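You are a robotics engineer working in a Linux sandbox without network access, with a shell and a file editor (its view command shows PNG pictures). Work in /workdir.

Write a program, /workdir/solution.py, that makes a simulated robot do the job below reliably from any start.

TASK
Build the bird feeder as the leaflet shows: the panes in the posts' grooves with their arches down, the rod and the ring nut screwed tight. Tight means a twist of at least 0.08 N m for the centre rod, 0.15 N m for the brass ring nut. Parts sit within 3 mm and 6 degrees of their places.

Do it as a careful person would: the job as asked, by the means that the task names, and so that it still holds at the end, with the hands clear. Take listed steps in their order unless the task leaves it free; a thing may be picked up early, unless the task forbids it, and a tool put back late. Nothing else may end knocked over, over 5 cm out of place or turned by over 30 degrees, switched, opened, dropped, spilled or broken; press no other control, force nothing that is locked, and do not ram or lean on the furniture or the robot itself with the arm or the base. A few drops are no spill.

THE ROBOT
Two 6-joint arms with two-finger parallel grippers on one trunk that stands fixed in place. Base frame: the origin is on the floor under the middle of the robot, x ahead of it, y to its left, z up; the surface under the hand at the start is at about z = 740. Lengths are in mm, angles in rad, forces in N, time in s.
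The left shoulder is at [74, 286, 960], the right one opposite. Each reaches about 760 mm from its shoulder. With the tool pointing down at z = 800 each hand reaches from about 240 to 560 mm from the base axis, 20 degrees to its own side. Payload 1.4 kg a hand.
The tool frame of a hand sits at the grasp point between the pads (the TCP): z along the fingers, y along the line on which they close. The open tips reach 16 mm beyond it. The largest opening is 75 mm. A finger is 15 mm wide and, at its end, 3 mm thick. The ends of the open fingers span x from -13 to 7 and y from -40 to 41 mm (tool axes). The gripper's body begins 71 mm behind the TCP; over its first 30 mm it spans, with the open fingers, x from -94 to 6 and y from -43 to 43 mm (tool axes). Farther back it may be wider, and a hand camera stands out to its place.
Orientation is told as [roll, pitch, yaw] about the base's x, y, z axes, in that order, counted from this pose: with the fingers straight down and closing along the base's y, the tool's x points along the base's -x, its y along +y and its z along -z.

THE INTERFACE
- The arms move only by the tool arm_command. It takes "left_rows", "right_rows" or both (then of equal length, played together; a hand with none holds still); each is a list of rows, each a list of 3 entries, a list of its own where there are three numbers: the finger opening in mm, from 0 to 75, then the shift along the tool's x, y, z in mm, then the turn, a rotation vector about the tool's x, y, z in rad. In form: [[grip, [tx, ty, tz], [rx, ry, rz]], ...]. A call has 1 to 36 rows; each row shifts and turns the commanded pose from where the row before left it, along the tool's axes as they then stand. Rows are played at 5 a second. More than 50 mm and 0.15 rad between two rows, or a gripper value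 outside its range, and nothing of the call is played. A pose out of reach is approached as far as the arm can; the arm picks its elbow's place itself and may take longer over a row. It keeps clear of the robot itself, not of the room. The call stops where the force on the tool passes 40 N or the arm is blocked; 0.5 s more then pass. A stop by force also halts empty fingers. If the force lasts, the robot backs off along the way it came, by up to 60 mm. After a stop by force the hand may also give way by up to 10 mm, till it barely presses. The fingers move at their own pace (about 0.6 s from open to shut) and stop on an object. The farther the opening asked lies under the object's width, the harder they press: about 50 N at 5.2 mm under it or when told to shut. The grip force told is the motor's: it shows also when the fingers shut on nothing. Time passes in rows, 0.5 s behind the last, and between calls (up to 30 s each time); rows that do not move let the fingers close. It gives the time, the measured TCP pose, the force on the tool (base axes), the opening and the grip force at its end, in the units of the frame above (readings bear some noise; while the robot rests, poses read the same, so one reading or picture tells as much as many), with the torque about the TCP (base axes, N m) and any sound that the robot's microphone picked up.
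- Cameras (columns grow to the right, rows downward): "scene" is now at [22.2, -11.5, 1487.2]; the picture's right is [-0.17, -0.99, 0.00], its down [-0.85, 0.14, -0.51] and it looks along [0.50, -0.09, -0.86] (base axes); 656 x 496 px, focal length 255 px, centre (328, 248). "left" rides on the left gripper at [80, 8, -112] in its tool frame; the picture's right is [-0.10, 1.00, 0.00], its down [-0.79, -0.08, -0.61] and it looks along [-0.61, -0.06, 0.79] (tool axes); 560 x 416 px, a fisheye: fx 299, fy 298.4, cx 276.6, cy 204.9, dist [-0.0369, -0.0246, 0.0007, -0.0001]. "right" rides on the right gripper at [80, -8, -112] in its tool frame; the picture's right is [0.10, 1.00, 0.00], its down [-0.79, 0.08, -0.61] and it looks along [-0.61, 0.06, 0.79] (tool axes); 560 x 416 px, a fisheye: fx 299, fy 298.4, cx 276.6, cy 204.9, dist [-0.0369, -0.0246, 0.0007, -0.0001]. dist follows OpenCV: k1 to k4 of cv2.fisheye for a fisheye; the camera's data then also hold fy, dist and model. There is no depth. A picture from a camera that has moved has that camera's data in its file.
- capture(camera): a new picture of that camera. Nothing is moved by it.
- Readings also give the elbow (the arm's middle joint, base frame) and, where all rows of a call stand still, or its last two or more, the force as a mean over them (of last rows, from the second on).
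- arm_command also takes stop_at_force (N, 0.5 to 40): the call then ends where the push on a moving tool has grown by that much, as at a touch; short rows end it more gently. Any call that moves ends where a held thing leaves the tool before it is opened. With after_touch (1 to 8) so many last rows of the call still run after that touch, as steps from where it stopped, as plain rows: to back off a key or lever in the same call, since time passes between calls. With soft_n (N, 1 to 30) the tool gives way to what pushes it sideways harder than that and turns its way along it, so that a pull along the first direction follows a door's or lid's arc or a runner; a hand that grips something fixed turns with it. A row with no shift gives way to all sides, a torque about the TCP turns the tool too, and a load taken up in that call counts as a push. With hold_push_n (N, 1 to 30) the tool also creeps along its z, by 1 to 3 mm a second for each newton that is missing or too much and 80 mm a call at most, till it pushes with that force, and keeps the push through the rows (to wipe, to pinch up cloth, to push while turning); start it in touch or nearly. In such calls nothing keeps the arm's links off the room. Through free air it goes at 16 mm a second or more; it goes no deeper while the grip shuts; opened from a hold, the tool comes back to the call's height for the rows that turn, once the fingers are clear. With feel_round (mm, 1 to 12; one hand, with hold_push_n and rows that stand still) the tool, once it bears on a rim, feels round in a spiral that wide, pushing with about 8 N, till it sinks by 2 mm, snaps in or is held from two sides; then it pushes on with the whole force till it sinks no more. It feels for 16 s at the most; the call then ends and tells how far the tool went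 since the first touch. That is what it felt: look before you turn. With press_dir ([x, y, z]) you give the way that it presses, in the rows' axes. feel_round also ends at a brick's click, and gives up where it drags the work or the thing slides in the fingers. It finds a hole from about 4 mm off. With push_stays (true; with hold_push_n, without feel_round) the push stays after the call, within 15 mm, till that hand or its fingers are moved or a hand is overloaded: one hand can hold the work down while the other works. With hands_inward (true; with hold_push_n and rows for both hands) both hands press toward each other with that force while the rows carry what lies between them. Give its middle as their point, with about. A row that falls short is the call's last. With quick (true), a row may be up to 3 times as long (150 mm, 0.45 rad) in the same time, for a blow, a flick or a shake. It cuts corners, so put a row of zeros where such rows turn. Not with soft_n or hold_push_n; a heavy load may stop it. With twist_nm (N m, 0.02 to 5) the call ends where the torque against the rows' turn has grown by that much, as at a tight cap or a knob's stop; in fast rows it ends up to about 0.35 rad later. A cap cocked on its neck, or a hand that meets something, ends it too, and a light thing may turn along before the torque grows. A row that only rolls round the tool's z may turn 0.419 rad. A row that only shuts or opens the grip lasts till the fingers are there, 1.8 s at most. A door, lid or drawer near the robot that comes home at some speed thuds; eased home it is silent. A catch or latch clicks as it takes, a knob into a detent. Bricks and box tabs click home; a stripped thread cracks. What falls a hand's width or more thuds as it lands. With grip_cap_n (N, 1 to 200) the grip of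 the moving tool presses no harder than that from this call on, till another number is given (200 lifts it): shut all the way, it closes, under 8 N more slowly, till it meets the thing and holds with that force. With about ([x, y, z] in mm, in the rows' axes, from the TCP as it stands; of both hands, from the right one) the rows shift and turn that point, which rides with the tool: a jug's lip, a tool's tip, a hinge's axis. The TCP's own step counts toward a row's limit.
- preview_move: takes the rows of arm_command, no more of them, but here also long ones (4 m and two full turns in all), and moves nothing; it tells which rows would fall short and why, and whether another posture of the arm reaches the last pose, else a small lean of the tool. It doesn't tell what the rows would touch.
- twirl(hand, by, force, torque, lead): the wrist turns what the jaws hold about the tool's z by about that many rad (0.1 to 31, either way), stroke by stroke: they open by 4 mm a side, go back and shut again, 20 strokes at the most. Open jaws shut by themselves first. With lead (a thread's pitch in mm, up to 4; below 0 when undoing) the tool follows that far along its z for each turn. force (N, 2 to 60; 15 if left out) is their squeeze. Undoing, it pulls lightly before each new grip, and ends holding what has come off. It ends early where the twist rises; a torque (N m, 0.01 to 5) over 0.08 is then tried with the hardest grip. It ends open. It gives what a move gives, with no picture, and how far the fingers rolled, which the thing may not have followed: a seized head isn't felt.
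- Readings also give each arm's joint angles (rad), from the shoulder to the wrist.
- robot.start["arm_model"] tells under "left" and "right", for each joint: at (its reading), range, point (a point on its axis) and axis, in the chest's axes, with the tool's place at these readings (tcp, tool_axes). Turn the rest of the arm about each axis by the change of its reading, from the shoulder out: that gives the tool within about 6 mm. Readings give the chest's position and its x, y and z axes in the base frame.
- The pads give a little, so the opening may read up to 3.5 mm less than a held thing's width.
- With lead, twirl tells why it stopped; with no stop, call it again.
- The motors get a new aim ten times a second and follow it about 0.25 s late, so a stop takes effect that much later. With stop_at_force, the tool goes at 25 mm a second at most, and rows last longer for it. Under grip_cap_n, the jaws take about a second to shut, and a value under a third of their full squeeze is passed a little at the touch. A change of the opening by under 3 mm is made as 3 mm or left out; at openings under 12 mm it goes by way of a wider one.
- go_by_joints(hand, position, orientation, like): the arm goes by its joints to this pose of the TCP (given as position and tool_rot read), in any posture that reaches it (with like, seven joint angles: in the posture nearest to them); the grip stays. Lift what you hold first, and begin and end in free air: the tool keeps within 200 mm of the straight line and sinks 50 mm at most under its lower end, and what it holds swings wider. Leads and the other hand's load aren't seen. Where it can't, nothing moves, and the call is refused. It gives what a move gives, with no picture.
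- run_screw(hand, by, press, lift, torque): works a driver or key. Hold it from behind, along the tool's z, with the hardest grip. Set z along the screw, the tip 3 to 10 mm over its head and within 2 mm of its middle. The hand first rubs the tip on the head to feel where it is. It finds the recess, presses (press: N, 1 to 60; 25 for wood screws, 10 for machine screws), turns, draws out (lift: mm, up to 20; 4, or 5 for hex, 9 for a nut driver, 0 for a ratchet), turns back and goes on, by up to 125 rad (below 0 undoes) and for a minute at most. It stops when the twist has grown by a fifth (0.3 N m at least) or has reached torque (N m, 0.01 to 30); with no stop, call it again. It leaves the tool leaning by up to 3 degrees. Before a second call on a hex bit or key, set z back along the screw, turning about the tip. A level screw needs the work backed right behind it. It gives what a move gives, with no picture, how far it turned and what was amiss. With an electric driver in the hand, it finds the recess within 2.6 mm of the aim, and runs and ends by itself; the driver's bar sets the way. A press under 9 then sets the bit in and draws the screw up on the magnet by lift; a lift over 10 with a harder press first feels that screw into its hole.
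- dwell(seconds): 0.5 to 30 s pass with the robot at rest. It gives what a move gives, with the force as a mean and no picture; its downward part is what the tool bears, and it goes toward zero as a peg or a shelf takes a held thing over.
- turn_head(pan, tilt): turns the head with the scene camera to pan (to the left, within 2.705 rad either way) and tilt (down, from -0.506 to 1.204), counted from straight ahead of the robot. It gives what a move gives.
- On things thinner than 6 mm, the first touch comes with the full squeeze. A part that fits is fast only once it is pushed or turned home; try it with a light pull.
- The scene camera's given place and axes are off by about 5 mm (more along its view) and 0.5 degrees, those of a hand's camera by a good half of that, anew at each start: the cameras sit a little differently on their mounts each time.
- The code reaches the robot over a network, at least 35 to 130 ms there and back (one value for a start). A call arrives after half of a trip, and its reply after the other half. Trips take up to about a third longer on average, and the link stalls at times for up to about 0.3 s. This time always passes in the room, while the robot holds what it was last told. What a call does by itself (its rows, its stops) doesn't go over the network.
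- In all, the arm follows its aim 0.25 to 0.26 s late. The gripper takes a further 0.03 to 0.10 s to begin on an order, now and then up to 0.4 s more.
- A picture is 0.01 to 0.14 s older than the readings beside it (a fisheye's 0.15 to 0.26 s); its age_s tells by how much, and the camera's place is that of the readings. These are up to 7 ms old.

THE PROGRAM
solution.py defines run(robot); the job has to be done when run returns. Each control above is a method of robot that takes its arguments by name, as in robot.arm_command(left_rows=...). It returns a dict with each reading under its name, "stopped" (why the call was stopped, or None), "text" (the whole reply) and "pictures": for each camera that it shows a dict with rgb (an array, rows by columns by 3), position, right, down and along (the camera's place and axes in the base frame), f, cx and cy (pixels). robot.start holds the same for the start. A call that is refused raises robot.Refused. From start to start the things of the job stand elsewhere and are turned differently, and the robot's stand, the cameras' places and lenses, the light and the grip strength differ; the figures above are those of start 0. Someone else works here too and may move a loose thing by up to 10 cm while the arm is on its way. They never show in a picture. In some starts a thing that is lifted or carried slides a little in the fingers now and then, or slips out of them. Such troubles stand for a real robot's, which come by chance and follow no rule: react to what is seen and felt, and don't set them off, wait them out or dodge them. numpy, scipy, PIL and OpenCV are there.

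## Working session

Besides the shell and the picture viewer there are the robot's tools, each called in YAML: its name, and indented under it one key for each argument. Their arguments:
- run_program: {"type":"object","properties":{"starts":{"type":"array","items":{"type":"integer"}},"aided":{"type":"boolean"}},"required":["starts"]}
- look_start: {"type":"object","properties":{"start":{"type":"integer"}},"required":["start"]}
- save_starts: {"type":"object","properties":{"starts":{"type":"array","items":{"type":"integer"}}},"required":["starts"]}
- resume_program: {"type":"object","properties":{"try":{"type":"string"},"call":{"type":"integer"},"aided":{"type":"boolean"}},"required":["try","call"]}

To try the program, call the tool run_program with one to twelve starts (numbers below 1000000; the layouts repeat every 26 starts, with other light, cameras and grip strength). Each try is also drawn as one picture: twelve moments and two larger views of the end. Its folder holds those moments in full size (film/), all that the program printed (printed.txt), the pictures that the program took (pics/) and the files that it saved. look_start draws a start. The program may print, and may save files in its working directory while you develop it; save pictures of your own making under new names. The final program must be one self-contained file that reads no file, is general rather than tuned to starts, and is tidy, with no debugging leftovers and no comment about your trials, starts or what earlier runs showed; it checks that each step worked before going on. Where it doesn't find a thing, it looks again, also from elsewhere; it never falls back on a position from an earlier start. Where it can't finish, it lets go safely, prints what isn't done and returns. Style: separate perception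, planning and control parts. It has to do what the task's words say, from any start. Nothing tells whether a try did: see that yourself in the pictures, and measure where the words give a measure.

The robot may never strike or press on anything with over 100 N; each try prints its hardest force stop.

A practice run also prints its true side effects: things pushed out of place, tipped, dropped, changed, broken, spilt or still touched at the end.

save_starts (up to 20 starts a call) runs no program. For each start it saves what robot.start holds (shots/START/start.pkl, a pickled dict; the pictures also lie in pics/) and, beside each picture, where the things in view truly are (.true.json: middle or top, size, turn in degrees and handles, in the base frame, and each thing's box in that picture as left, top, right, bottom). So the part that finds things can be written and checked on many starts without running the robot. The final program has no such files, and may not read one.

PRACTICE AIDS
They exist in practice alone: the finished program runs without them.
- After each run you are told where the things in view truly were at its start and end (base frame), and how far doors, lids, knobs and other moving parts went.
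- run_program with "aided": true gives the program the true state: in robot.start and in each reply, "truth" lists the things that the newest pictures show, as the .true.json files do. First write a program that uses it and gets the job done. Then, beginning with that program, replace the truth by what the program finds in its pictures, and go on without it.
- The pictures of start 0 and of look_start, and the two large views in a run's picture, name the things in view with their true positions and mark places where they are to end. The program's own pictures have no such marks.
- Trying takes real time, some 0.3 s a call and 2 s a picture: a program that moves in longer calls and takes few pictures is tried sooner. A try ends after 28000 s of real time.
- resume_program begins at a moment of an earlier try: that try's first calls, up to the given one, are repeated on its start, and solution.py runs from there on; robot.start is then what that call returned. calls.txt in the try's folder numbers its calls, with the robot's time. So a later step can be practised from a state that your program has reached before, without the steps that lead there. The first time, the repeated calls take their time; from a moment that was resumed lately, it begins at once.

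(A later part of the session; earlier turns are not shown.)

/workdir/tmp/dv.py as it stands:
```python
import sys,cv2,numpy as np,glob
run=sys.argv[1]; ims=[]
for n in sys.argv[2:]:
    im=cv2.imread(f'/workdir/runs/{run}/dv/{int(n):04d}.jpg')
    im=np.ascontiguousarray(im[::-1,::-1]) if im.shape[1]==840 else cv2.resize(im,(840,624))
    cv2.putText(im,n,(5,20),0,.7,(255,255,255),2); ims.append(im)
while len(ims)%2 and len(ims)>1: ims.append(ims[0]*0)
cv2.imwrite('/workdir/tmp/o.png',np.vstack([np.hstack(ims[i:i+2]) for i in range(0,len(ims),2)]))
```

resume_program:
  try: "014_start0"
  call: 433

```text
start 0: the program ran to its end; ended at 1285 s after 265 calls; force stops 0; side effects: none; picture: runs/018_start0/film.png
truly, at the start (base frame, mm): feeder base middle [517.0, 55.0, 759.0], turned -100.0 degrees; seed cone middle [285.0, -484.0, 759.0], turned 143.0 degrees; grooved post middle [416.0, -266.0, 806.0], turned 90.0 degrees; feeder pane middle [414.0, -364.0, 793.0], turned -90.0 degrees; green perch middle [686.0, -289.0, 745.0], turned 102.0 degrees; grooved post middle [462.0, -266.0, 806.0], turned 90.0 degrees; feeder pane middle [454.0, -364.0, 793.0], turned -90.0 degrees; green perch middle [231.0, -294.0, 745.0], turned 18.0 degrees; grooved post middle [508.0, -266.0, 806.0], turned 90.0 degrees; feeder pane middle [494.0, -364.0, 793.0], turned -90.0 degrees; green perch middle [690.0, -180.0, 745.0], turned 140.0 degrees; grooved post middle [554.0, -266.0, 806.0], turned 90.0 degrees; feeder pane middle [534.0, -364.0, 793.0], turned -90.0 degrees; green perch middle [294.0, -57.0, 745.0], turned -169.0 degrees; top frame middle [324.0, 230.0, 746.0], turned 100.0 degrees; blue water cup middle [692.0, 36.0, 757.0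], turned -84.0 degrees
truly, at the end (base frame, mm): feeder base middle [326.0, 31.0, 759.0], turned -90.0 degrees; seed cone middle [326.0, 32.0, 784.0], turned 83.0 degrees; grooved post middle [371.0, -32.0, 815.0], turned 90.0 degrees; feeder pane middle [327.0, -31.0, 811.0], turned 1.0 degrees; green perch middle [686.0, -289.0, 745.0], turned 102.0 degrees; grooved post middle [188.0, -50.0, 748.0], turned -168.0 degrees; feeder pane middle [260.0, 31.0, 810.0], turned 90.0 degrees; green perch middle [231.0, -294.0, 745.0], turned 18.0 degrees; grooved post middle [258.0, 77.0, 814.0], turned -90.0 degrees; feeder pane middle [325.0, 113.0, 791.0], turned 8.0 degrees; green perch middle [690.0, -180.0, 745.0], turned 140.0 degrees; grooved post middle [388.0, 123.0, 784.0], turned -105.0 degrees; feeder pane middle [446.0, 27.0, 765.0], turned 90.0 degrees; green perch middle [441.0, 332.0, 745.0], turned 120.0 degrees; top frame middle [339.0, 45.0, 790.0], turned 5.0 degrees; blue water cup middle [326.0, 114.0, 770.0], turned -159.0 degrees
calls 698 sim 1284 wait 784 cpu 29
```

```bash
cd /workdir; ls; wc -l src/*; cat tmp/lg.sh; cat tmp/x3.py; cat tmp/dev.py
```

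```text
build.py
pics
runs
shots
solution.py
src
start0
tmp
   142 src/a_geom.py
   154 src/b_shape.py
    51 src/c_robot.py
   285 src/c_things.py
   218 src/d_vision.py
   180 src/e_arm.py
   145 src/f_world.py
   240 src/g_find.py
   211 src/i_route.py
   229 src/j_grasp.py
    72 src/k_site.py
    97 src/m_drive.py
   143 src/n_skills.py
   209 src/o_fit.py
    89 src/p_job.py
  2465 total
#!/bin/bash
# lg.sh RUN FROM TO [extra exclude]
awk -v a=$2 -v b=$3 '$1+0>=a && $1+0<=b || $1+0==0' /workdir/runs/$1/dev.txt | grep -v "fit \(post rack\|pane rack\|perch block\|rod block\)\|glide off" | grep -v "${4:-XXXX}" | sed -E 's/^ *([0-9]+) +[0-9.]+ +/\1 /; s/ +/ /g; s/\[ /[/g; s/\.( |\])/\1/g' | cut -c1-130
def script(job,resumed):
    W=job.world
    for t in W.of_kind(POST): W.stand(t,W.base,t.seat,10,.008)
    W.plate.shape=plate_shape()
    for kind in (PANE,PANE,PANE,PANE,FRAME):
        job.install(kind); save(job,kind.name)
# ---- development tail: logging, overlays, checkpoints
import traceback,json,sys
LOG=open('dev.txt','w'); DEPTH=[0]; REC=[None]
def log(*a):
    r=REC[0]; print(f'{r.n:4d} {r.t:6.1f}',' '*DEPTH[0],*a,file=LOG,flush=True)
def short(x):
    if isinstance(x,(Arm,Thing,Kind)): return x.name
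    if isinstance(x,Hold): return f'{x.arm.name}{x.grasp[:3,3].round()}z{x.grasp[:3,2].round(2)}'
    if isinstance(x,np.ndarray): return str(x[:3,3].round(1)) if x.shape==(4,4) else str(x.round(2)) if x.size<=6 else f'<{len(x)}>'
    if isinstance(x,(float,np.floating)): return f'{x:.2f}'
    if isinstance(x,(tuple,list)): return '('+','.join(map(short,x))+')'
    if isinstance(x,(int,str,bool,np.bool_,type(None))): return str(x)
    return '.'
def traced(cls,name,after=None):
    f=getattr(cls,name)
    def g(self,*a,**k):
        log(name,*map(short,a)); DEPTH[0]+=1
        try: r=f(self,*a,**k)
        except Trouble as e:
            if not getattr(e,'told',0): log('TROUBLE',e); e.told=1
            raise
        finally: DEPTH[0]-=1
        if after: after(self,r,*a)
        return r
    setattr(cls,name,g)
os.makedirs('dv',exist_ok=True)
def flush_view():
    if not CUR: return
    im,n=CUR.pop(); cv2.imwrite(f'dv/{n:04d}.jpg',im,[cv2.IMWRITE_JPEG_QUALITY,88])
CUR=[]
_look=Driver.look
def look(self,name):
    flush_view(); v=_look(self,name); im=cv2.resize(v.rgb.astype(np.uint8)[:,:,::-1],None,fx=1.5,fy=1.5,interpolation=cv2.INTER_CUBIC); CUR.append((im,REC[0].n)); return v
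Driver.look=look
_try=World.try_fit
def try_fit(self,view,thing,extra=0.):
    r=_try(self,view,thing,extra)
    if REC[0].n:
        old=thing.t; d=r.result[3]; thing.t=old@step(d); tr=Trace(view,thing,self.blinds()); tr.search(2)
        if r.count>(40 if thing.kind.shape.colour=='wood' else 0):
            log(f' fit{"+" if np.ndim(extra) else ""} {thing.name} {"S" if view.node is self.head_camera else "L" if view.node is self.left.camera else "R"} n{r.count} sh{r.share:.2f} su{r.surprise:.0f} d{d[:3].round(1)}{(d[3:]*1000).round()}')
        if CUR:
            for u,o in zip(tr.pixels,(np.abs(tr.misfit())<1)&(tr.strength>0)): cv2.circle(CUR[0][0],tuple(np.rint(((u+.5)*1.5-.5)*16).astype(int)),12,((0,255,0) if r.share>.45 else (0,255,255)) if o else (0,0,255),-1,cv2.LINE_AA,4)
        thing.t=old
    return r
World.try_fit=try_fit
def globs():
    g={}
    for k,v in globals().items():
        if isinstance(v,Kind): g[id(v)]=(k,); g[id(v.shape)]=(k,'shape')
    for k,v in SEATS.items():
        for i,s in enumerate(v): g[id(s)]=(g[id(k)][0],i)
    return g
def save(job,tag):
    g=globs(); g[id(job.driver.robot)]=('robot',)
    class P(pickle.Pickler):
        def persistent_id(s,o):
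            if isinstance(o,type) and o.__module__==Job.__module__: return ('cls',o.__name__)
            return g.get(id(o))
    r=job.driver.reply; job.driver.reply=None
    with open(f'cp{REC[0].n:04d}.pkl','wb') as f: P(f).dump(job)
    job.driver.reply=r; log('CHECKPOINT',tag)
def restore(path,robot):
    class U(pickle.Unpickler):
        def persistent_load(s,k):
            if k[0]=='robot': return robot
            if k[0]=='cls': return globals()[k[1]]
            o=globals()[k[0]]
            return o if len(k)==1 else o.shape if k[1]=='shape' else SEATS[o][k[1]]
    return U(open(path,'rb')).load()
def st(arm,d): return f'{arm.name} tcp{arm.tool.world()[:3,3].round(1)} gap{arm.gap:.1f}'
def err(s): h=s.height(); e=s.error(h); return f'h {h:.1f} err{e[:2].round(2)}{(e[3:]*1000).round()} bias{s.bias[:3].round(1)}'
for n in 'find close_on take hand_over put_down drag let_go'.split(): traced(Hands,n)
for n in 'approach align probe descend leave sight'.split(): traced(Fitter,n,lambda s,r,*a: log(' ->',short(r),err(s)))
for n in 'start tighten'.split(): traced(Screwer,n)
_stroke=Screwer.stroke
def stroke(self,hold,postures):
    r=_stroke(self,hold,postures); log('stroke',len(postures),'twist',round(r,3),'base yaw',round(yaw_of(self.world.base.t),3)); return r
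Screwer.stroke=stroke
for n in 'place_base bring install'.split(): traced(Job,n)
_glide=Driver.glide
def glide(self,arm,goal,*a,**k):
    _glide(self,arm,goal,*a,**k); t=arm.tool.world(); log(' glide off',(t[:3,3]-goal[:3,3]).round(1),(rotvec(t[:3,:3]@goal[:3,:3].T)*1000).round())
Driver.glide=glide
_grip=Driver.grip
def grip(self,arm,*a,**k):
    M=self.reply and self.reply[arm.name+'_moment']; _grip(self,arm,*a,**k); log(' grip',short(a),st(arm,self),'F',self.reply[arm.name+'_grip_force'],'M',M and M[2],self.reply[arm.name+'_moment'][2])
Driver.grip=grip
def start_job(robot):
    REC[0]=robot=Recorder(robot)
    if robot.start.get('time',0)>0 or 'arm_model' not in robot.start:
        path,n=open('/workdir/tmp/resume.txt').read().split(); robot.n=int(n)
        return restore(f'/workdir/runs/{path}/cp{int(n):04d}.pkl',robot),True
    return Job(robot),False
def run(robot):
    job,resumed=start_job(robot)
    try: script(job,resumed)
    except Exception: s=traceback.format_exc(); log(s); print(s[-500:])
    flush_view(); r=REC[0]; print('calls',r.n,'sim',round(r.t),'wait',round(r.wait),'cpu',round(time.process_time()))
```

```bash
cd /workdir; cat src/o_fit.py; cat src/p_job.py
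```

```text
# ======================================================================================================================
# Control: fitting and screwing
# ======================================================================================================================

class Fitter:
    """Puts the thing that an arm holds into a seat, while the other hand's camera watches from the side.

    goal is the thing's pose in the seat, in the base's frame.
    """

    HOVER = 2.5
    RISES, WIND_UPS = (5, 12, 18, 18, 13, 8, 4, 1.5, 0), (0, 0, 1, 0.5, 0, 0, 0, 0, 0)
    TRIES = [(0, 0), (0, 0), (0, 1), (0, -1), (1, 0), (-1, 0), (0, 0), (1, 1), (-1, -1), (1, -1), (-1, 1), (0, 2), (0, -2)]
    TOPPLE = vec(0.8, 0.8, 0.5, 0.08, 0.08, 0.05)

    def __init__(self, hands, arm, seat, goal):
        self.hands, self.world, self.driver = hands, hands.world, hands.driver
        self.arm, self.witness, self.thing, self.kind = arm, hands.world.other(arm), arm.held, arm.held.kind
        self.seat, self.goal, self.bias = seat, goal, np.zeros(6)
        self.mates = [mate for mate in self.world.of_kind(self.kind.mate)
                      if mate.seat is not None and norm((mate.seat - goal)[:2, 3]) < 70]

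    def place(self, height):
        """Where the thing should be at some height over its seat, given how its mates stand."""
        t = self.goal @ shift(0, 0, height)
        if not self.mates:
            return t
        drawn = np.array([mate.seat[:3, 3] - t[:3, 3] for mate in self.mates]) * (1, 1, 0)
        moves = np.array([(mate.t - mate.seat) @ (0, 0, min(t[2, 3] - FLOOR, mate.shape.high[2]), 1)
                          for mate in self.mates])[:, :3] * (1, 1, 0)
        return moved_by(spun(t, t[:3, 3], cross(drawn, moves)[:, 2].sum() / ((drawn ** 2).sum() + 1)), moves.mean(0))

    def tool(self, height):
        return self.world.base.world() @ self.place(height) @ step(self.bias) @ inv(self.thing.t)

    def height(self):
        return relative(self.thing, self.world.base)[2, 3] - self.goal[2, 3]

    def error(self, height):
        return offset(self.place(height), relative(self.thing, self.world.base))

    def miss(self, height, aside):
        """How far the thing is off its line, in units of its play."""
        error = self.error(height)
        across = np.abs(error[:2] - aside) + (0, self.kind.span * abs(error[5]))
        return max((across / self.kind.play).max(), abs(error[2]) / 1.5)

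    def take_in(self, view):
        if self.arm.held:
            self.world.measure_held(view, self.thing)
        for mate in self.mates:
            self.world.measure(view, mate, 0.5, self.TOPPLE if mate.kind is POST else None)

    def sight(self):
        for arm in (self.arm, self.witness):
            self.take_in(self.hands.glance(arm)[0])

    def post_witness(self):
        """Sets the other hand's camera where it sees best what the hand's own sees worst."""
        world, arm = self.world, self.arm
        point = carry(world.base.world() @ self.goal, Z * (self.kind.catches[0] + self.kind.shape.low[2]))
        own = unit((point - arm.camera.world()[:3, 3]) * (1, 1, 0) - 100 * arm.tool.world()[:3, 0] * (1, 1, 0))
        low = self.tool(self.kind.fall)
        lowered = [node for tool in (low, low @ shift(0, 0, -BACK_OFF)) for node in
                   arm_nodes(arm, arm.inverse(tool)[0], 60)]

        def wish(postures, sight):
            return travel(postures, self.witness.q) / 3000 + 1.5 * (sight @ own) ** 2 + 1.5 * np.abs(sight[:, 2] + 0.35)

        ignoring = [self.thing, world.base] + self.mates
        self.take_in(self.hands.look_at(self.witness, point, 170 + 0.5 * self.thing.shape.radius, ignoring, wish, lowered)[0])

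    def approach(self):
        self.hands.make_room(self.arm)
        self.driver.go(self.arm, posture_for(self.arm, self.tool(self.kind.entry + LIFT)))
        self.take_in(self.hands.glance(self.arm)[0])
        self.world.estimate.doubt(self.thing, 0.2 * World.SLIP, axes=inv(self.thing.t))
        self.post_witness()

    def align(self, height, aside):
        """Comes down to a height again and again, till the readings and then the pictures show the thing on its line."""
        for count in range(9):
            self.driver.sink(self.arm, [self.tool(height + rise) for rise in self.RISES], self.WIND_UPS)
            if self.miss(height, aside) < 1 + 0.1 * count:
                self.sight()
                if self.miss(height, aside) < 1.1 + 0.1 * count:
                    return
            error = self.error(height) - np.r_[aside, 0, 0, 0, 0]
            self.bias = np.clip(self.bias - (0.9 if count == 0 else 0.6) * error, *np.outer((-1, 1), (6, 6, 6, .03, .03, .03)))

    def probe(self, catch):
        """Goes on down in short steps; tells whether the thing got past a height at which it may catch."""
        for depth in (1.5, 4.0) if self.kind.thread else (1.5, 4.0, 6.5):
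            self.driver.sink(self.arm, [self.tool(catch - depth)])
            if self.height() > catch - depth + 2.6:
                return False
        return True

    def get_past(self, catch):
        for aside in self.TRIES:
            self.align(catch + self.HOVER, 1.3 * self.kind.play * aside)
            if self.probe(catch):
                return
            self.world.estimate.doubt(self.thing, 0.05 * World.SLIP, axes=inv(self.thing.t))
            for mate in self.mates:
                self.world.estimate.doubt(mate, self.TOPPLE * (0.5, 0.5, 0, 0.05, 0.05, 0.3))
        raise Trouble("the %s doesn't go in" % self.thing.name)

    def descend(self, height):
        """Goes down the line to a height, minding how far the thing is off it."""
        while self.height() > height + 1:
            before = self.height()
            goal = max(height, before - 30)
            self.driver.sink(self.arm, [self.tool(h) for h in np.linspace(before, goal, int((before - goal) / 6) + 2)[1:]])
            if self.height() > goal + 4:
                raise Trouble("the %s sticks on its way down" % self.thing.name)
            if self.kind is PANE:
                self.sight()
            self.bias[:2] -= np.clip(0.6 * self.error(goal)[:2], -1, 1)
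            if goal == height:
                return

    def lower(self):
        kind = self.kind
        self.descend(kind.catches[0] + self.HOVER + self.RISES[0] + 10)
        self.get_past(kind.catches[0])
        for catch in kind.catches[1:]:
            self.descend(catch + self.HOVER)
            if not self.probe(catch):
                self.get_past(catch)
        self.descend(kind.fall)
        if not kind.fall:
            self.driver.sink(self.arm, [self.tool(-2.5)])

    def leave(self):
        """Lets go and sees whether the thing has come to sit in its seat."""
        world, thing = self.world, self.thing
        self.arm.held = None
        world.stand(thing, world.base, self.goal, self.kind.entry, 0.008)
        self.hands.let_go(self.arm, self.arm.gap + 1)
        for node in self.mates + [world.base]:
            world.estimate.doubt(node, (0.4, 0.4, 0, 0, 0, 0.003))
        seen = False
        for arm in (self.witness, self.arm):
            view = self.hands.glance(arm)[0]
            seen |= world.measure(view, thing, 0.4, (3, 3, 5, 0.08, 0.08, 0.08))
            self.take_in(view)
        thing.seat = self.seat
        return seen


class Screwer:
    """Screws a thing tight that a fitter has set on its thread; the fingers' squeeze limits the twist."""

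    SQUEEZE, PUSH = 30.0, vec(0, 0, -4)

    def __init__(self, fitter):
        self.hands, self.world, self.driver = fitter.hands, fitter.world, fitter.driver
        self.fitter, self.thing = fitter, fitter.thing

    def start(self):
        """Makes a first stroke with the hold that brought the thing, and lets go."""
        arm, thing, world = self.fitter.arm, self.thing, self.world
        self.hands.make_room(arm)
        t = self.fitter.place(self.fitter.height())
        postures = plan_stroke(world, arm, thing, world.base.world() @ t @ inv(thing.t), arm.gap + LEAVE_GAP)
        self.driver.follow(arm, postures, 30, self.PUSH)
        self.driver.follow(arm, postures[[-1, -1]], 30)
        t = flat(0, 0, relative(thing, world.base)[2, 3], yaw_of(relative(thing, world.base)))
        arm.held = None
        world.stand(thing, world.base, t, thing.kind.entry, 0.004)
        self.hands.let_go(arm, arm.gap + 1)

    def stroke(self, hold, postures):
        """Turns the thing once and goes back; gives the twist that the wrist is relieved of as the fingers open."""
        arm, driver = hold.arm, self.driver
        driver.grip(arm, 0, self.SQUEEZE)
        if abs(arm.gap - hold.width) > 4:
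            raise Trouble("the fingers shut to %.0f mm on the %s" % (arm.gap, self.thing.name))
        driver.follow(arm, postures, 49)
        wound = arm.tool.world()
        driver.grip(arm, hold.width + TAKE_GAP)
        twist = -rotvec(arm.tool.world()[:3, :3] @ wound[:3, :3].T)[2] * Arm.STIFFNESS[5]
        driver.follow(arm, postures[::-1], 49)
        return twist

    def tighten(self):
        world, thing = self.world, self.thing
        hold = plan_screwing(world, thing)
        arm, tight = hold.arm, 0
        self.hands.make_room(arm)
        self.driver.grips[arm] = hold.width + TAKE_GAP
        self.driver.go(arm, posture_for(arm, thing.world() @ hold.grasp @ shift(0, 0, -BACK_OFF)))
        self.hands.glance(arm)
        self.driver.glide(arm, thing.world() @ hold.grasp, 10)
        for _ in range(40):
            postures = plan_stroke(world, arm, thing, thing.world() @ hold.grasp, hold.width + TAKE_GAP)
            tight = tight + 1 if self.stroke(hold, postures) > thing.kind.thread[2] else 0
            thing.t[2, 3] = max(thing.t[2, 3] - 0.5, self.fitter.seat[2, 3])
            self.hands.glance(arm)
            if tight == 3:
                break
        self.hands.let_go(arm, hold.width, TAKE_GAP)
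        if tight < 3:
            raise Trouble("the %s doesn't get tight" % thing.name)
        world.stand(thing, world.base, self.fitter.seat, thing.kind.entry, 0.002)
        thing.seat = self.fitter.seat


# ======================================================================================================================
# The job
# ======================================================================================================================

class Job:
    def __init__(self, robot):
        self.hands = Hands(robot)
        self.world, self.driver, self.rng = self.hands.world, self.hands.driver, self.hands.rng

    def look_over_table(self):
        for arm in self.world.arms:
            self.hands.park(arm, 1.6)
        self.driver.turn_head(0.0, 1.05)
        survey(self.world, self.driver.look("scene"), vec(500, 0, TABLE), 1000, 2.5)

    def begin(self):
        world = self.world
        world.zones = [Node(pose(), None, zone_shape((200, -1000, TABLE), (1400, 1000, 900)), "zone")]
        self.look_over_table()
        for arm in world.arms:
            for _ in self.hands.look_round(arm, world.base, (280, 240, 170, 170)):
                pass

    def take(self, thing, seats):
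        world = self.world
        if world.unsure(thing) > 4:
            hold = plan_take(world, thing, [], self.rng)
            self.hands.find(thing, hold and hold.arm)
        hold = plan_take(world, thing, seats, self.rng)
        if hold is None:
            raise Trouble("the %s is out of reach" % thing.name)
        self.hands.take(hold, thing)
        return hold.arm

    def place_base(self):
        world = self.world
        site = plan_site(world)
        for _ in range(12):
            error = offset(site, world.base.t)
            if norm(error[:2]) < 8 and abs(error[5]) < 0.07:
                return
            way = plan_slide(world, site)
            things = in_the_way(world, way)
            if things:
                arm = self.take(things[0], [])
                self.hands.put_down(arm, plan_spot(world, arm, swept_room(way), self.rng))
            else:
                hold, count = plan_drag(world, way)
                self.hands.drag(hold, way[:count])
                self.hands.find(world.base, hold.arm)

    def free_seats(self, kind):
        return [seat for seat in SEATS[kind] if not any(thing.seat is seat for thing in self.world.things)]

    def bring(self, kind):
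        """Gets a thing of a kind into a hand that can put it into a free seat; gives that arm, the seat, and the goal."""
        world, seats = self.world, self.free_seats(kind)
        things = sorted((thing for thing in world.of_kind(kind) if thing.seat is None),
                        key=lambda thing: (not world.holder(thing), thing.middle()[0]))
        thing = things[0]
        arm = world.holder(thing)
        wanted = [plan_pairing(world, things, seats)] if len(seats) > 1 and not arm else seats
        arm = arm or self.take(thing, wanted)
        for _ in range(3):
            cost, seat, goal = plan_seating(world, arm, wanted)
            if np.isfinite(cost):
                return arm, seat, goal
            taker = world.other(arm)
            wishes = np.minimum(seating_options(world, taker, thing, wanted), 20)
            over = plan_hand_over(world, thing, Hold(arm, inv(thing.t), arm.gap), wishes, self.rng)
            if over is None:
                break
            self.hands.hand_over(arm, *over[1:])
            arm = taker
        raise Trouble("no way to the seat for the " + thing.name)

    def install(self, kind):
        arm, seat, goal = self.bring(kind)
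        fitter = Fitter(self.hands, arm, seat, goal)
        fitter.approach()
        fitter.lower()
        if kind.thread:
            screwer = Screwer(fitter)
            screwer.start()
            screwer.tighten()
        else:
            fitter.leave()
```

```bash
cd /workdir; tmp/lg.sh 018_start0 433 520 "fit base" | head -150
```

```text
433 install pane
433 bring pane
433 take right[19 -0 96]z[-0.56 0 -0.83] pane
433 close_on right[19 -0 96]z[-0.56 0 -0.83] pane
435 fit pane R n71 sh0.87 su1 d[0.1 0.1 -0.2][-23 5 0]
438 grip (0,200.00) right tcp[410.5 -343.3 841.2] gap2.0 F 50.1 M -0.09 -0.01
440 fit pane R n80 sh0.90 su1 d[-3.2 0.3 1 ][3 27 -3]
440 approach
442 fit pane R n80 sh0.91 su3 d[0.2 -0.3 0 ][-2 -0 -0]
442 fit post R n58 sh0.77 su1 d[0.4 0.2 -0.1][-2 2 16]
442 fit post R n20 sh0.54 su1 d[-0.2 0.5 -0.1][-6 -2 13]
444 fit pane L n96 sh0.74 su2 d[1.5 0.8 -1.6][6 -22 -10]
444 fit post L n155 sh0.82 su2 d[0.1 -0.9 -0.3][-1 -1 5]
444 fit post L n80 sh0.85 su0 d[0.1 -0.1 0.1][0 -1 11]
444 -> None h 123.4 err[2.6 2.97][11 -21 -6] bias[0 0 0]
444 descend 117.50
445 sight
446 fit pane R n81 sh0.90 su2 d[0.2 -0.7 0.2][-6 -1 7]
446 fit post R n71 sh0.82 su2 d[0.4 0.1 0.1][0 1 -5]
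446 fit post R n21 sh0.56 su1 d[-0.1 -0.1 -0.2][1 -1 -0]
446 fit+ post R n20 sh0.42 su0 d[0.1 -0.1 -0 ][4 -7 -1]
447 fit pane L n100 sh0.79 su1 d[-0.2 -0.2 -0.2][0 -1 -0]
447 fit post L n155 sh0.81 su0 d[0 -0 -0.1][0 -0 6]
447 fit post L n80 sh0.84 su0 d[-0.1 -0 -0 ][0 1 2]
447 -> None h 113.9 err[-1.25 -1.13][-1 -3 4] bias[0 0 0]
447 -> None h 113.9 err[-1.25 -1.13][-1 -3 4] bias[0.7 0.7 0 ]
447 align 102.50 [0 0]
450 sight
451 fit pane R n75 sh0.93 su0 d[0 -0.1 0.1][-0 -0 1]
451 fit post R n59 sh0.83 su1 d[0.2 0 0 ][0 -1 -3]
451 fit post R n33 sh0.59 su0 d[-0 -0.1 -0.1][-0 -0 -0]
451 fit+ post R n33 sh0.59 su0 d[0.1 -0.1 -0 ][-1 -2 -4]
452 fit pane L n103 sh0.76 su1 d[-0.3 -0 -0 ][0 -1 -0]
452 fit post L n146 sh0.80 su2 d[0 -0.2 0.1][1 -0 2]
452 fit post L n76 sh0.85 su2 d[0.3 0 0 ][0 -1 -2]
452 -> None h 101.8 err[-0.55 0.51][2 -1 2] bias[1.3 3.3 -0 ]
452 -> None h 101.8 err[-0.55 0.51][2 -1 2] bias[1.3 3.3 -0 ]
452 probe 100.00
455 -> True h 94.0 err[-0.98 0.46][0 -0 -0] bias[1.3 3.3 -0 ]
455 descend 14.00
456 sight
457 fit pane R n35 sh0.85 su0 d[-0 -0.1 0.1][-1 -0 0]
457 fit post R n45 sh0.75 su0 d[-0.1 -0 -0 ][0 -0 -3]
457 fit post R n59 sh0.66 su2 d[0.2 0.6 0.1][5 1 -3]
457 fit+ post R n62 sh0.66 su1 d[0.2 1 0 ][11 2 -4]
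458 fit pane L n74 sh0.72 su1 d[0.1 -0.1 0.2][-1 -0 -0]
458 fit post L n127 sh0.81 su0 d[-0 -0 0.1][0 -0 1]
458 fit post L n76 sh0.84 su2 d[0.2 0 -0 ][0 1 2]
458 -> None h 63.8 err[-0.29 0.46][-1 -0 3] bias[1.3 3.3 -0 ]
459 sight
460 fit pane R n12 sh0.67 su0 d[-0 0 0][-0 -0 0]
460 fit post R n21 sh0.78 su3 d[-0.3 -0 -0 ][-0 -1 1]
460 fit post R n77 sh0.80 su2 d[0.2 0.2 0.1][-1 0 -4]
461 fit pane L n45 sh0.61 su1 d[0 0 0.2][-0 -1 0]
461 fit+ pane L n46 sh0.71 su0 d[1.6 2.2 -0.4][31 -18 41]
461 fit post L n113 sh0.79 su5 d[-0.1 0.3 0.1][-0 -1 3]
461 fit post L n76 sh0.80 su6 d[0.4 0 0 ][0 -0 2]
461 -> None h 34.6 err[-0.72 0.63][4 -0 -3] bias[1.5 3 -0 ]
462 sight
463 fit pane R n5 sh0.45 su0 d[-0 -0 0][0 -0 0]
463 fit post R n10 sh0.62 su7 d[-0.5 -0.1 -0 ][-0 -2 1]
463 fit post R n91 sh0.72 su3 d[0.3 0.1 0.2][-0 1 -3]
464 fit pane L n30 sh0.72 su1 d[-0 -0 0.2][-0 -1 0]
464 fit post L n102 sh0.73 su7 d[-0.1 0.4 0.1][-0 -0 2]
464 fit post L n74 sh0.88 su9 d[0.5 0 0 ][0 1 3]
464 -> None h 13.9 err[0.43 0.89][6 -3 -2] bias[1.9 2.7 -0 ]
464 -> None h 13.9 err[0.43 0.89][6 -3 -2] bias[1.6 2.1 -0 ]
464 leave
464 let_go right 3.00
465 grip (11.00) right tcp[305.9 -11.8 875.8] gap11.2 F 0.1 M 0.04 0.04
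467 fit pane L n18 sh0.67 su1 d[-0 0.4 0.3][-4 -1 4]
467 fit post L n108 sh0.74 su1 d[-0.3 0.2 0.1][0 -0 1]
467 fit post L n80 sh0.08 su1 d[-0.5 -0 0 ][-0 -0 -0]
467 fit+ post L n103 sh0.83 su13 d[-0.6 0.1 -0 ][17 -269 -52]
468 fit pane R n30 sh0.83 su1 d[-0.1 -0.2 0.2][3 -2 -6]
468 fit post R n67 sh0.73 su1 d[-0.4 -0.1 -0 ][-0 0 -1]
468 fit post R n88 sh0.76 su13 d[0.3 -1 0.9][-19 8 -10]
468 -> True h 0.5 err[-0.11 0.24][-1 -3 -1] bias[1.6 2.1 -0 ]
468 CHECKPOINT pane
468 install pane
468 bring pane
468 take right[30 -0 97]z[-0.43 0 -0.9 ] pane
469 close_on right[30 -0 97]z[-0.43 0 -0.9 ] pane
471 fit pane R n57 sh0.90 su2 d[-0 -0.1 -0 ][-26 -1 -2]
474 grip (0,200.00) right tcp[450.6 -332.7 840.1] gap2.0 F 50.0 M 0.01 -0.02
476 fit pane R n68 sh0.91 su1 d[-3.2 0.2 1.2][5 32 -0]
476 approach
478 fit pane R n68 sh0.91 su3 d[0.3 -0.2 0.2][-2 -3 -3]
478 fit post R n73 sh0.84 su3 d[-0.5 0 0.2][-2 2 6]
478 fit post R n91 sh0.68 su3 d[0.5 0.3 -0.1][-6 6 38]
478 fit+ post R n93 sh0.69 su2 d[0.2 -0.2 0.1][-5 44 73]
480 fit pane L n54 sh0.75 su1 d[1.5 0.7 -1.1][7 -30 2]
480 fit post L n77 sh0.90 su14 d[-0.1 -0.3 1.3][2 2 4]
480 fit post L n66 sh0.47 su1 d[-0.4 0.1 -0.1][-1 -5 4]
480 fit+ post L n67 sh0.70 su20 d[-1.2 0.1 0.6][44 -24 219]
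480 -> None h 121.2 err[1.37 6.56][15 -29 -51] bias[0 0 0]
480 descend 117.50
481 sight
482 fit pane R n69 sh0.85 su1 d[0.1 -0.9 0.1][-10 0 -3]
482 fit post R n74 sh0.82 su1 d[-0 -0.1 -0.1][0 1 3]
482 fit post R n81 sh0.66 su5 d[-0.1 -0.6 -0.9][-41 15 -1]
482 fit+ post R n93 sh0.72 su9 d[0.7 -0.5 -0.1][-39 27 -145]
483 fit pane L n60 sh0.73 su1 d[0.2 0.1 -0.2][-0 -0 0]
483 fit post L n76 sh0.89 su8 d[-0.1 -0.4 0.4][2 -0 2]
483 fit post L n67 sh0.67 su4 d[0.2 -0.2 0.4][0 0 19]
483 fit+ post L n66 sh0.69 su1 d[0.1 0 0.3][-3 4 53]
483 -> None h 112.8 err[1.07 -3.64][-10 -12 43] bias[0 0 0]
483 -> None h 112.8 err[1.07 -3.64][-10 -12 43] bias[-0.6 1 0 ]
483 align 102.50 [0 0]
487 sight
488 fit pane R n65 sh0.87 su0 d[0 -0 -0][-0 0 -0]
488 fit post R n77 sh0.81 su0 d[0 0.1 0 ][-0 -1 1]
488 fit post R n74 sh0.59 su1 d[0.1 0 -0 ][-2 1 -5]
488 fit+ post R n76 sh0.65 su4 d[0.2 0.1 0.1][-11 -8 -105]
489 fit pane L n67 sh0.64 su0 d[-0 -0.1 -0.1][0 0 0]
489 fit+ pane L n67 sh0.63 su0 d[-0 0.1 -0.2][8 4 21]
489 fit post L n74 sh0.90 su1 d[-0 -0.1 0.2][1 -0 1]
489 fit post L n66 sh0.69 su1 d[-0 -0 0.2][0 0 9]
489 fit+ post L n65 sh0.70 su1 d[0 0.1 0.2][-8 4 38]
489 -> None h 102.5 err[0.59 0.32][1 2 6] bias[0.5 -1 1.1]
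489 -> None h 102.5 err[0.59 0.32][1 2 6] bias[0.5 -1 1.1]
489 probe 100.00
491 -> False h 99.1 err[-3.39 0.75][4 8 8] bias[0.5 -1 1.1]
491 align 102.50 [0 0]
494 sight
495 fit pane R n66 sh0.88 su0 d[0.3 -0 -0.1][-0 -2 -0]
495 fit post R n77 sh0.75 su0 d[0.1 -0.1 -0.1][2 -1 6]
495 fit post R n74 sh0.57 su1 d[0 -0 0.1][-2 1 -13]
495 fit+ post R n76 sh0.61 su3 d[0.2 0.1 0 ][-5 -0 -95]
496 fit pane L n67 sh0.67 su0 d[-0.3 -0 0 ][-0 5 -0]
496 fit+ pane L n67 sh0.68 su0 d[-0.4 0.1 -0 ][1 7 2]
496 fit post L n74 sh0.88 su0 d[0.1 0.1 0.1][1 1 0]
496 fit post L n66 sh0.69 su1 d[-0.1 -0 0.1][0 1 17]
496 fit+ post L n64 sh0.73 su1 d[-0.2 0.1 0.1][-1 3 36]
496 -> None h 102.4 err[0.65 0.37][2 -1 8] bias[0.9 -0.6 0.8]
499 sight
500 fit pane R n65 sh0.89 su0 d[0 -0 -0][1 0 0]
500 fit post R n77 sh0.84 su0 d[0 -0 -0][0 1 0]
500 fit post R n106 sh0.38 su0 d[0.1 0.1 0.1][0 -1 -5]
500 fit+ post R n75 sh0.56 su3 d[0.2 0.2 0 ][14 25 -78]
501 fit pane L n63 sh0.67 su1 d[0.2 0 0.4][-0 -0 -0]
501 fit+ pane L n63 sh0.65 su0 d[0.2 -0.9 0.6][-18 -1 -26]
501 fit post L n72 sh0.86 su0 d[0.1 0 0.1][1 0 1]
501 fit post L n65 sh0.68 su12 d[-0.6 0.1 -0.2][-8 -18 78]
501 fit+ post L n64 sh0.71 su2 d[-0.3 0 0.2][-6 -24 89]
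501 -> None h 101.4 err[-0.01 0.07][1 -4 -10] bias[0.1 -1.6 0.6]
501 -> None h 101.4 err[-0.01 0.07][1 -4 -10] bias[0.1 -1.6 0.6]
501 probe 100.00
503 -> False h 99.2 err[-3.78 0.51][1 10 6] bias[0.1 -1.6 0.6]
503 align 102.50 [0 0.65]
```

View /workdir/runs/018_start0/film.png

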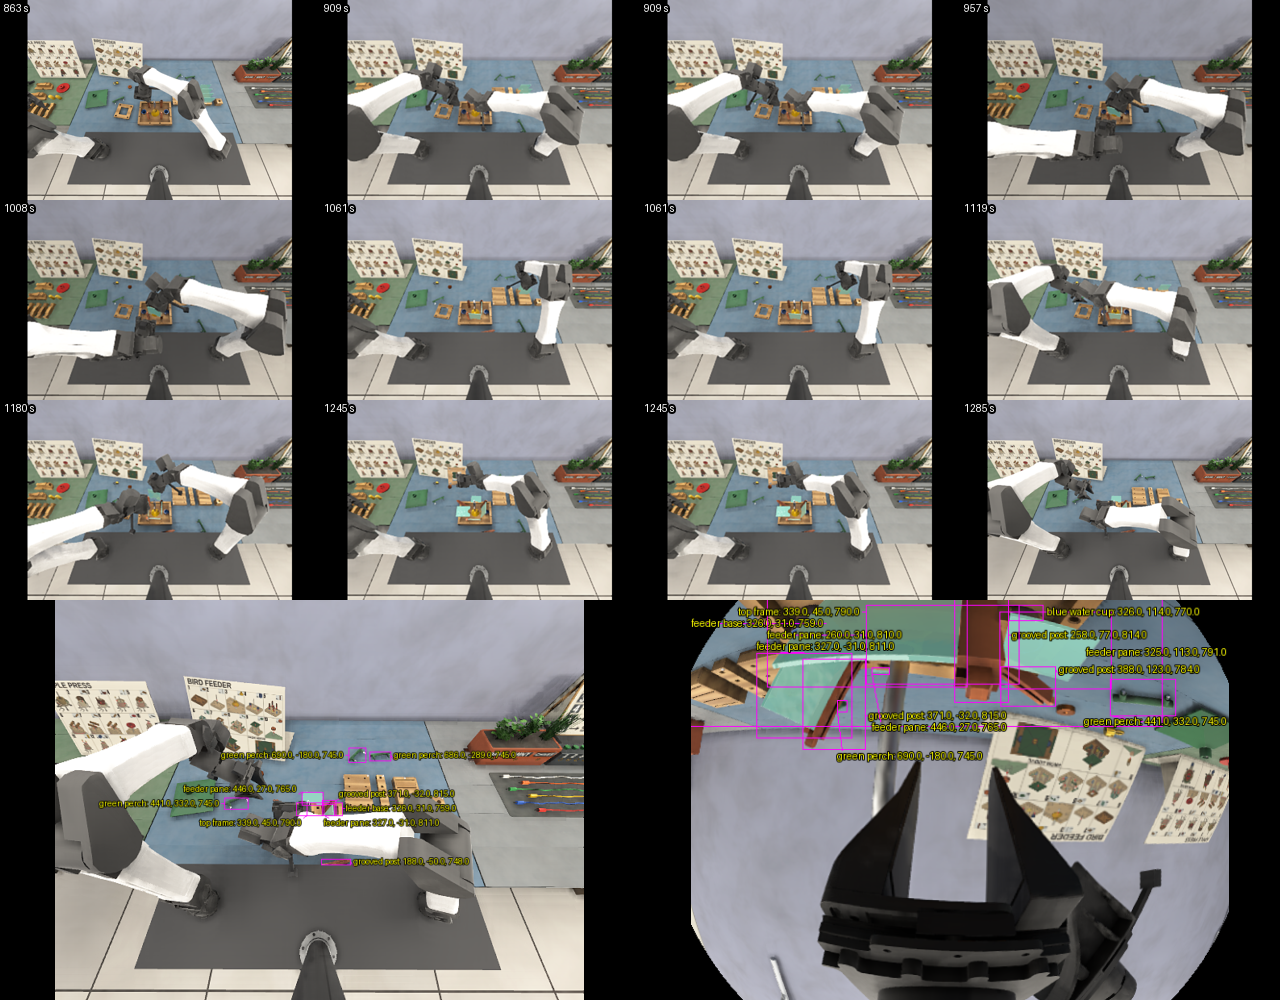

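```bash
cd /workdir; python3 tmp/dv.py 018_start0 463 464 467 468; sed -n 1,143p src/n_skills.py
```

```text
# ======================================================================================================================
# Control: looking, taking and putting down
# ======================================================================================================================

def posture_for(arm, tool):
    q, margin = arm.inverse(tool)
    if margin < 0:
        raise Trouble("out of the %s arm's reach" % arm.name)
    return q


class Hands:
    """The skills that move things about."""

    def __init__(self, robot):
        self.world = World(robot.start)
        self.driver = Driver(robot, self.world)
        self.rng = np.random.default_rng(0)

    def park(self, arm, heading=1.0):
        goal = folded(arm, heading * arm.side)
        if arm.q[0] > goal[0] + 0.05 or np.abs(arm.q - goal)[1:].max() > 0.05:
            self.driver.go(arm, goal)

    def make_room(self, arm):
        self.park(self.world.other(arm))

    def glance(self, arm):
        """A picture of a hand's camera, and the holders and the base that it shows; they correct the arm's errors."""
        view = self.driver.look(arm.name)
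        return view, [mark for mark in self.world.of_kind(BASE, PERCH_BLOCK, *STOCK)
                      if self.world.measure(view, mark, wider=(4, 4, 0.5, 0, 0, 0.03) if mark.kind is BASE else None)]

    def look_at(self, arm, point, distance, ignoring=(), wish=None, also=()):
        self.driver.go(arm, plan_look(self.world, arm, point, distance, self.rng, wish, ignoring, also))
        return self.glance(arm)

    def look_round(self, arm, thing, distances, point=None):
        """Looks at a thing from one side after another; yields each view and the marks seen in it."""
        sights = []

        def wish(postures, sight):
            return travel(postures, arm.q) / 1500 + 0.5 * sight[:, 2] + sum(
                2 * np.exp(-2 * ((sight - before) ** 2).sum(1)) for before in sights)

        self.make_room(arm)
        for distance in distances:
            aim = thing.middle() if point is None else point
            view, marks = self.look_at(arm, aim, distance, [thing, thing.parent], wish)
            sights.append(unit(aim - view.eye()))
            yield view, marks

    def nearer_arm(self, point):
        return min(self.world.arms, key=lambda arm: norm(point - arm.foot))

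    def find(self, thing, arm=None):
        """Makes sure where a thing is; one that isn't there any more is forgotten."""
        world, size = self.world, thing.shape.radius
        arm = arm or self.nearer_arm(thing.middle())
        for view, _ in self.look_round(arm, thing, (160 + size, 220 + size, 260 + size)):
            if (thing.parent and world.measure(view, thing)) or rediscover(world, view, thing):
                return
        if thing.kind is not BASE:
            world.things.remove(thing)
        raise Trouble("the %s isn't where it was" % thing.name)

    def close_on(self, hold, thing):
        """Brings a hand to a thing, with a last look from close by, and shuts it."""
        world, driver, arm = self.world, self.driver, hold.arm
        back = shift(0, 0, -BACK_OFF)
        driver.grips[arm] = min(hold.width + TAKE_GAP, 75.0)
        driver.go(arm, posture_for(arm, thing.world() @ hold.grasp @ back))
        view, marks = self.glance(arm)
        if thing not in marks and not world.measure(view, thing):
            world.estimate.doubt(thing, (5, 5, 5, 0.03, 0.03, 0.03))
            raise Trouble("the %s wasn't seen in front of the fingers" % thing.name)
        driver.glide(arm, thing.world() @ hold.grasp @ shift(0, 0, -0.6 * BACK_OFF))
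        driver.glide(arm, thing.world() @ hold.grasp, 8)
        driver.grip(arm, 0, thing.kind.squeeze)
        if not -5 < arm.gap - hold.width < 3 or arm.gap < 0.8:
            gap = arm.gap
            self.let_go(arm, hold.width)
            world.estimate.doubt(thing, (5, 5, 5, 0.03, 0.03, 0.03))
            raise Trouble("the fingers shut to %.0f mm on the %s" % (gap, thing.name))

    def let_go(self, arm, width, gap=LEAVE_GAP):
        self.driver.grip(arm, width + gap)
        self.driver.glide(arm, arm.tool.world() @ shift(0, 0, -BACK_OFF))

    def check_held(self, arm):
        """Measures how the thing sits in a hand."""
        view, _ = self.glance(arm)
        return self.world.measure_held(view, arm.held)

    def take(self, hold, thing):
        arm = hold.arm
        self.make_room(arm)
        self.close_on(hold, thing)
        self.world.grasped(hold, thing)
        self.driver.glide(arm, moved_by(arm.tool.world(), (thing.depth + LIFT) * Z), 8)
        self.check_held(arm)

    def hand_over(self, giver, posture, hold):
        thing, width = giver.held, giver.gap + 1
        self.make_room(giver)
        self.driver.go(giver, posture)
        self.close_on(hold, thing)
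        giver.held = None
        self.world.grasped(hold, thing)
        self.let_go(giver, width)
        self.check_held(hold.arm)

    def put_down(self, arm, t):
        thing, width = arm.held, arm.gap + 1
        self.make_room(arm)
        self.driver.go(arm, posture_for(arm, moved_by(t, 25 * Z) @ inv(thing.t)))
        self.driver.glide(arm, moved_by(t, -1.5 * Z) @ inv(thing.t), 6)
        arm.held = None
        self.world.lay(thing, t, 2.5, 0.05)
        self.let_go(arm, width, 14)

    def drag(self, hold, way):
        """Slides the base through some poses; the soft arm is led on by as much as it lags."""
        world, driver, arm, base = self.world, self.driver, hold.arm, self.world.base
        self.make_room(arm)
        self.close_on(hold, base)
        grasp = relative(arm.tool, base)
        postures = arm.inverse(way @ grasp)[0]
        try:
            driver.follow(arm, postures, 8)
            for _ in range(5):
                lag = offset(arm.tool.world() @ inv(grasp), way[-1])
                aim = driver.aims[arm] + 0.8 * (postures[-1] - arm.q)
                if (norm(lag[:2]) < 3 and abs(lag[5]) < 0.02) or arm.room(aim) < 0 or np.abs(aim - arm.q).max() > 0.3:
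                    break
                driver.play(arm, np.linspace(driver.aims[arm], aim, 5)[1:])
        finally:
            t = arm.tool.world() @ inv(grasp)
            world.lay(base, flat(*t[:2, 3], TABLE, yaw_of(t)), 4.0, 0.05)
        driver.play(arm, np.linspace(driver.aims[arm], arm.q, 4)[1:])
        self.let_go(arm, hold.width)
```

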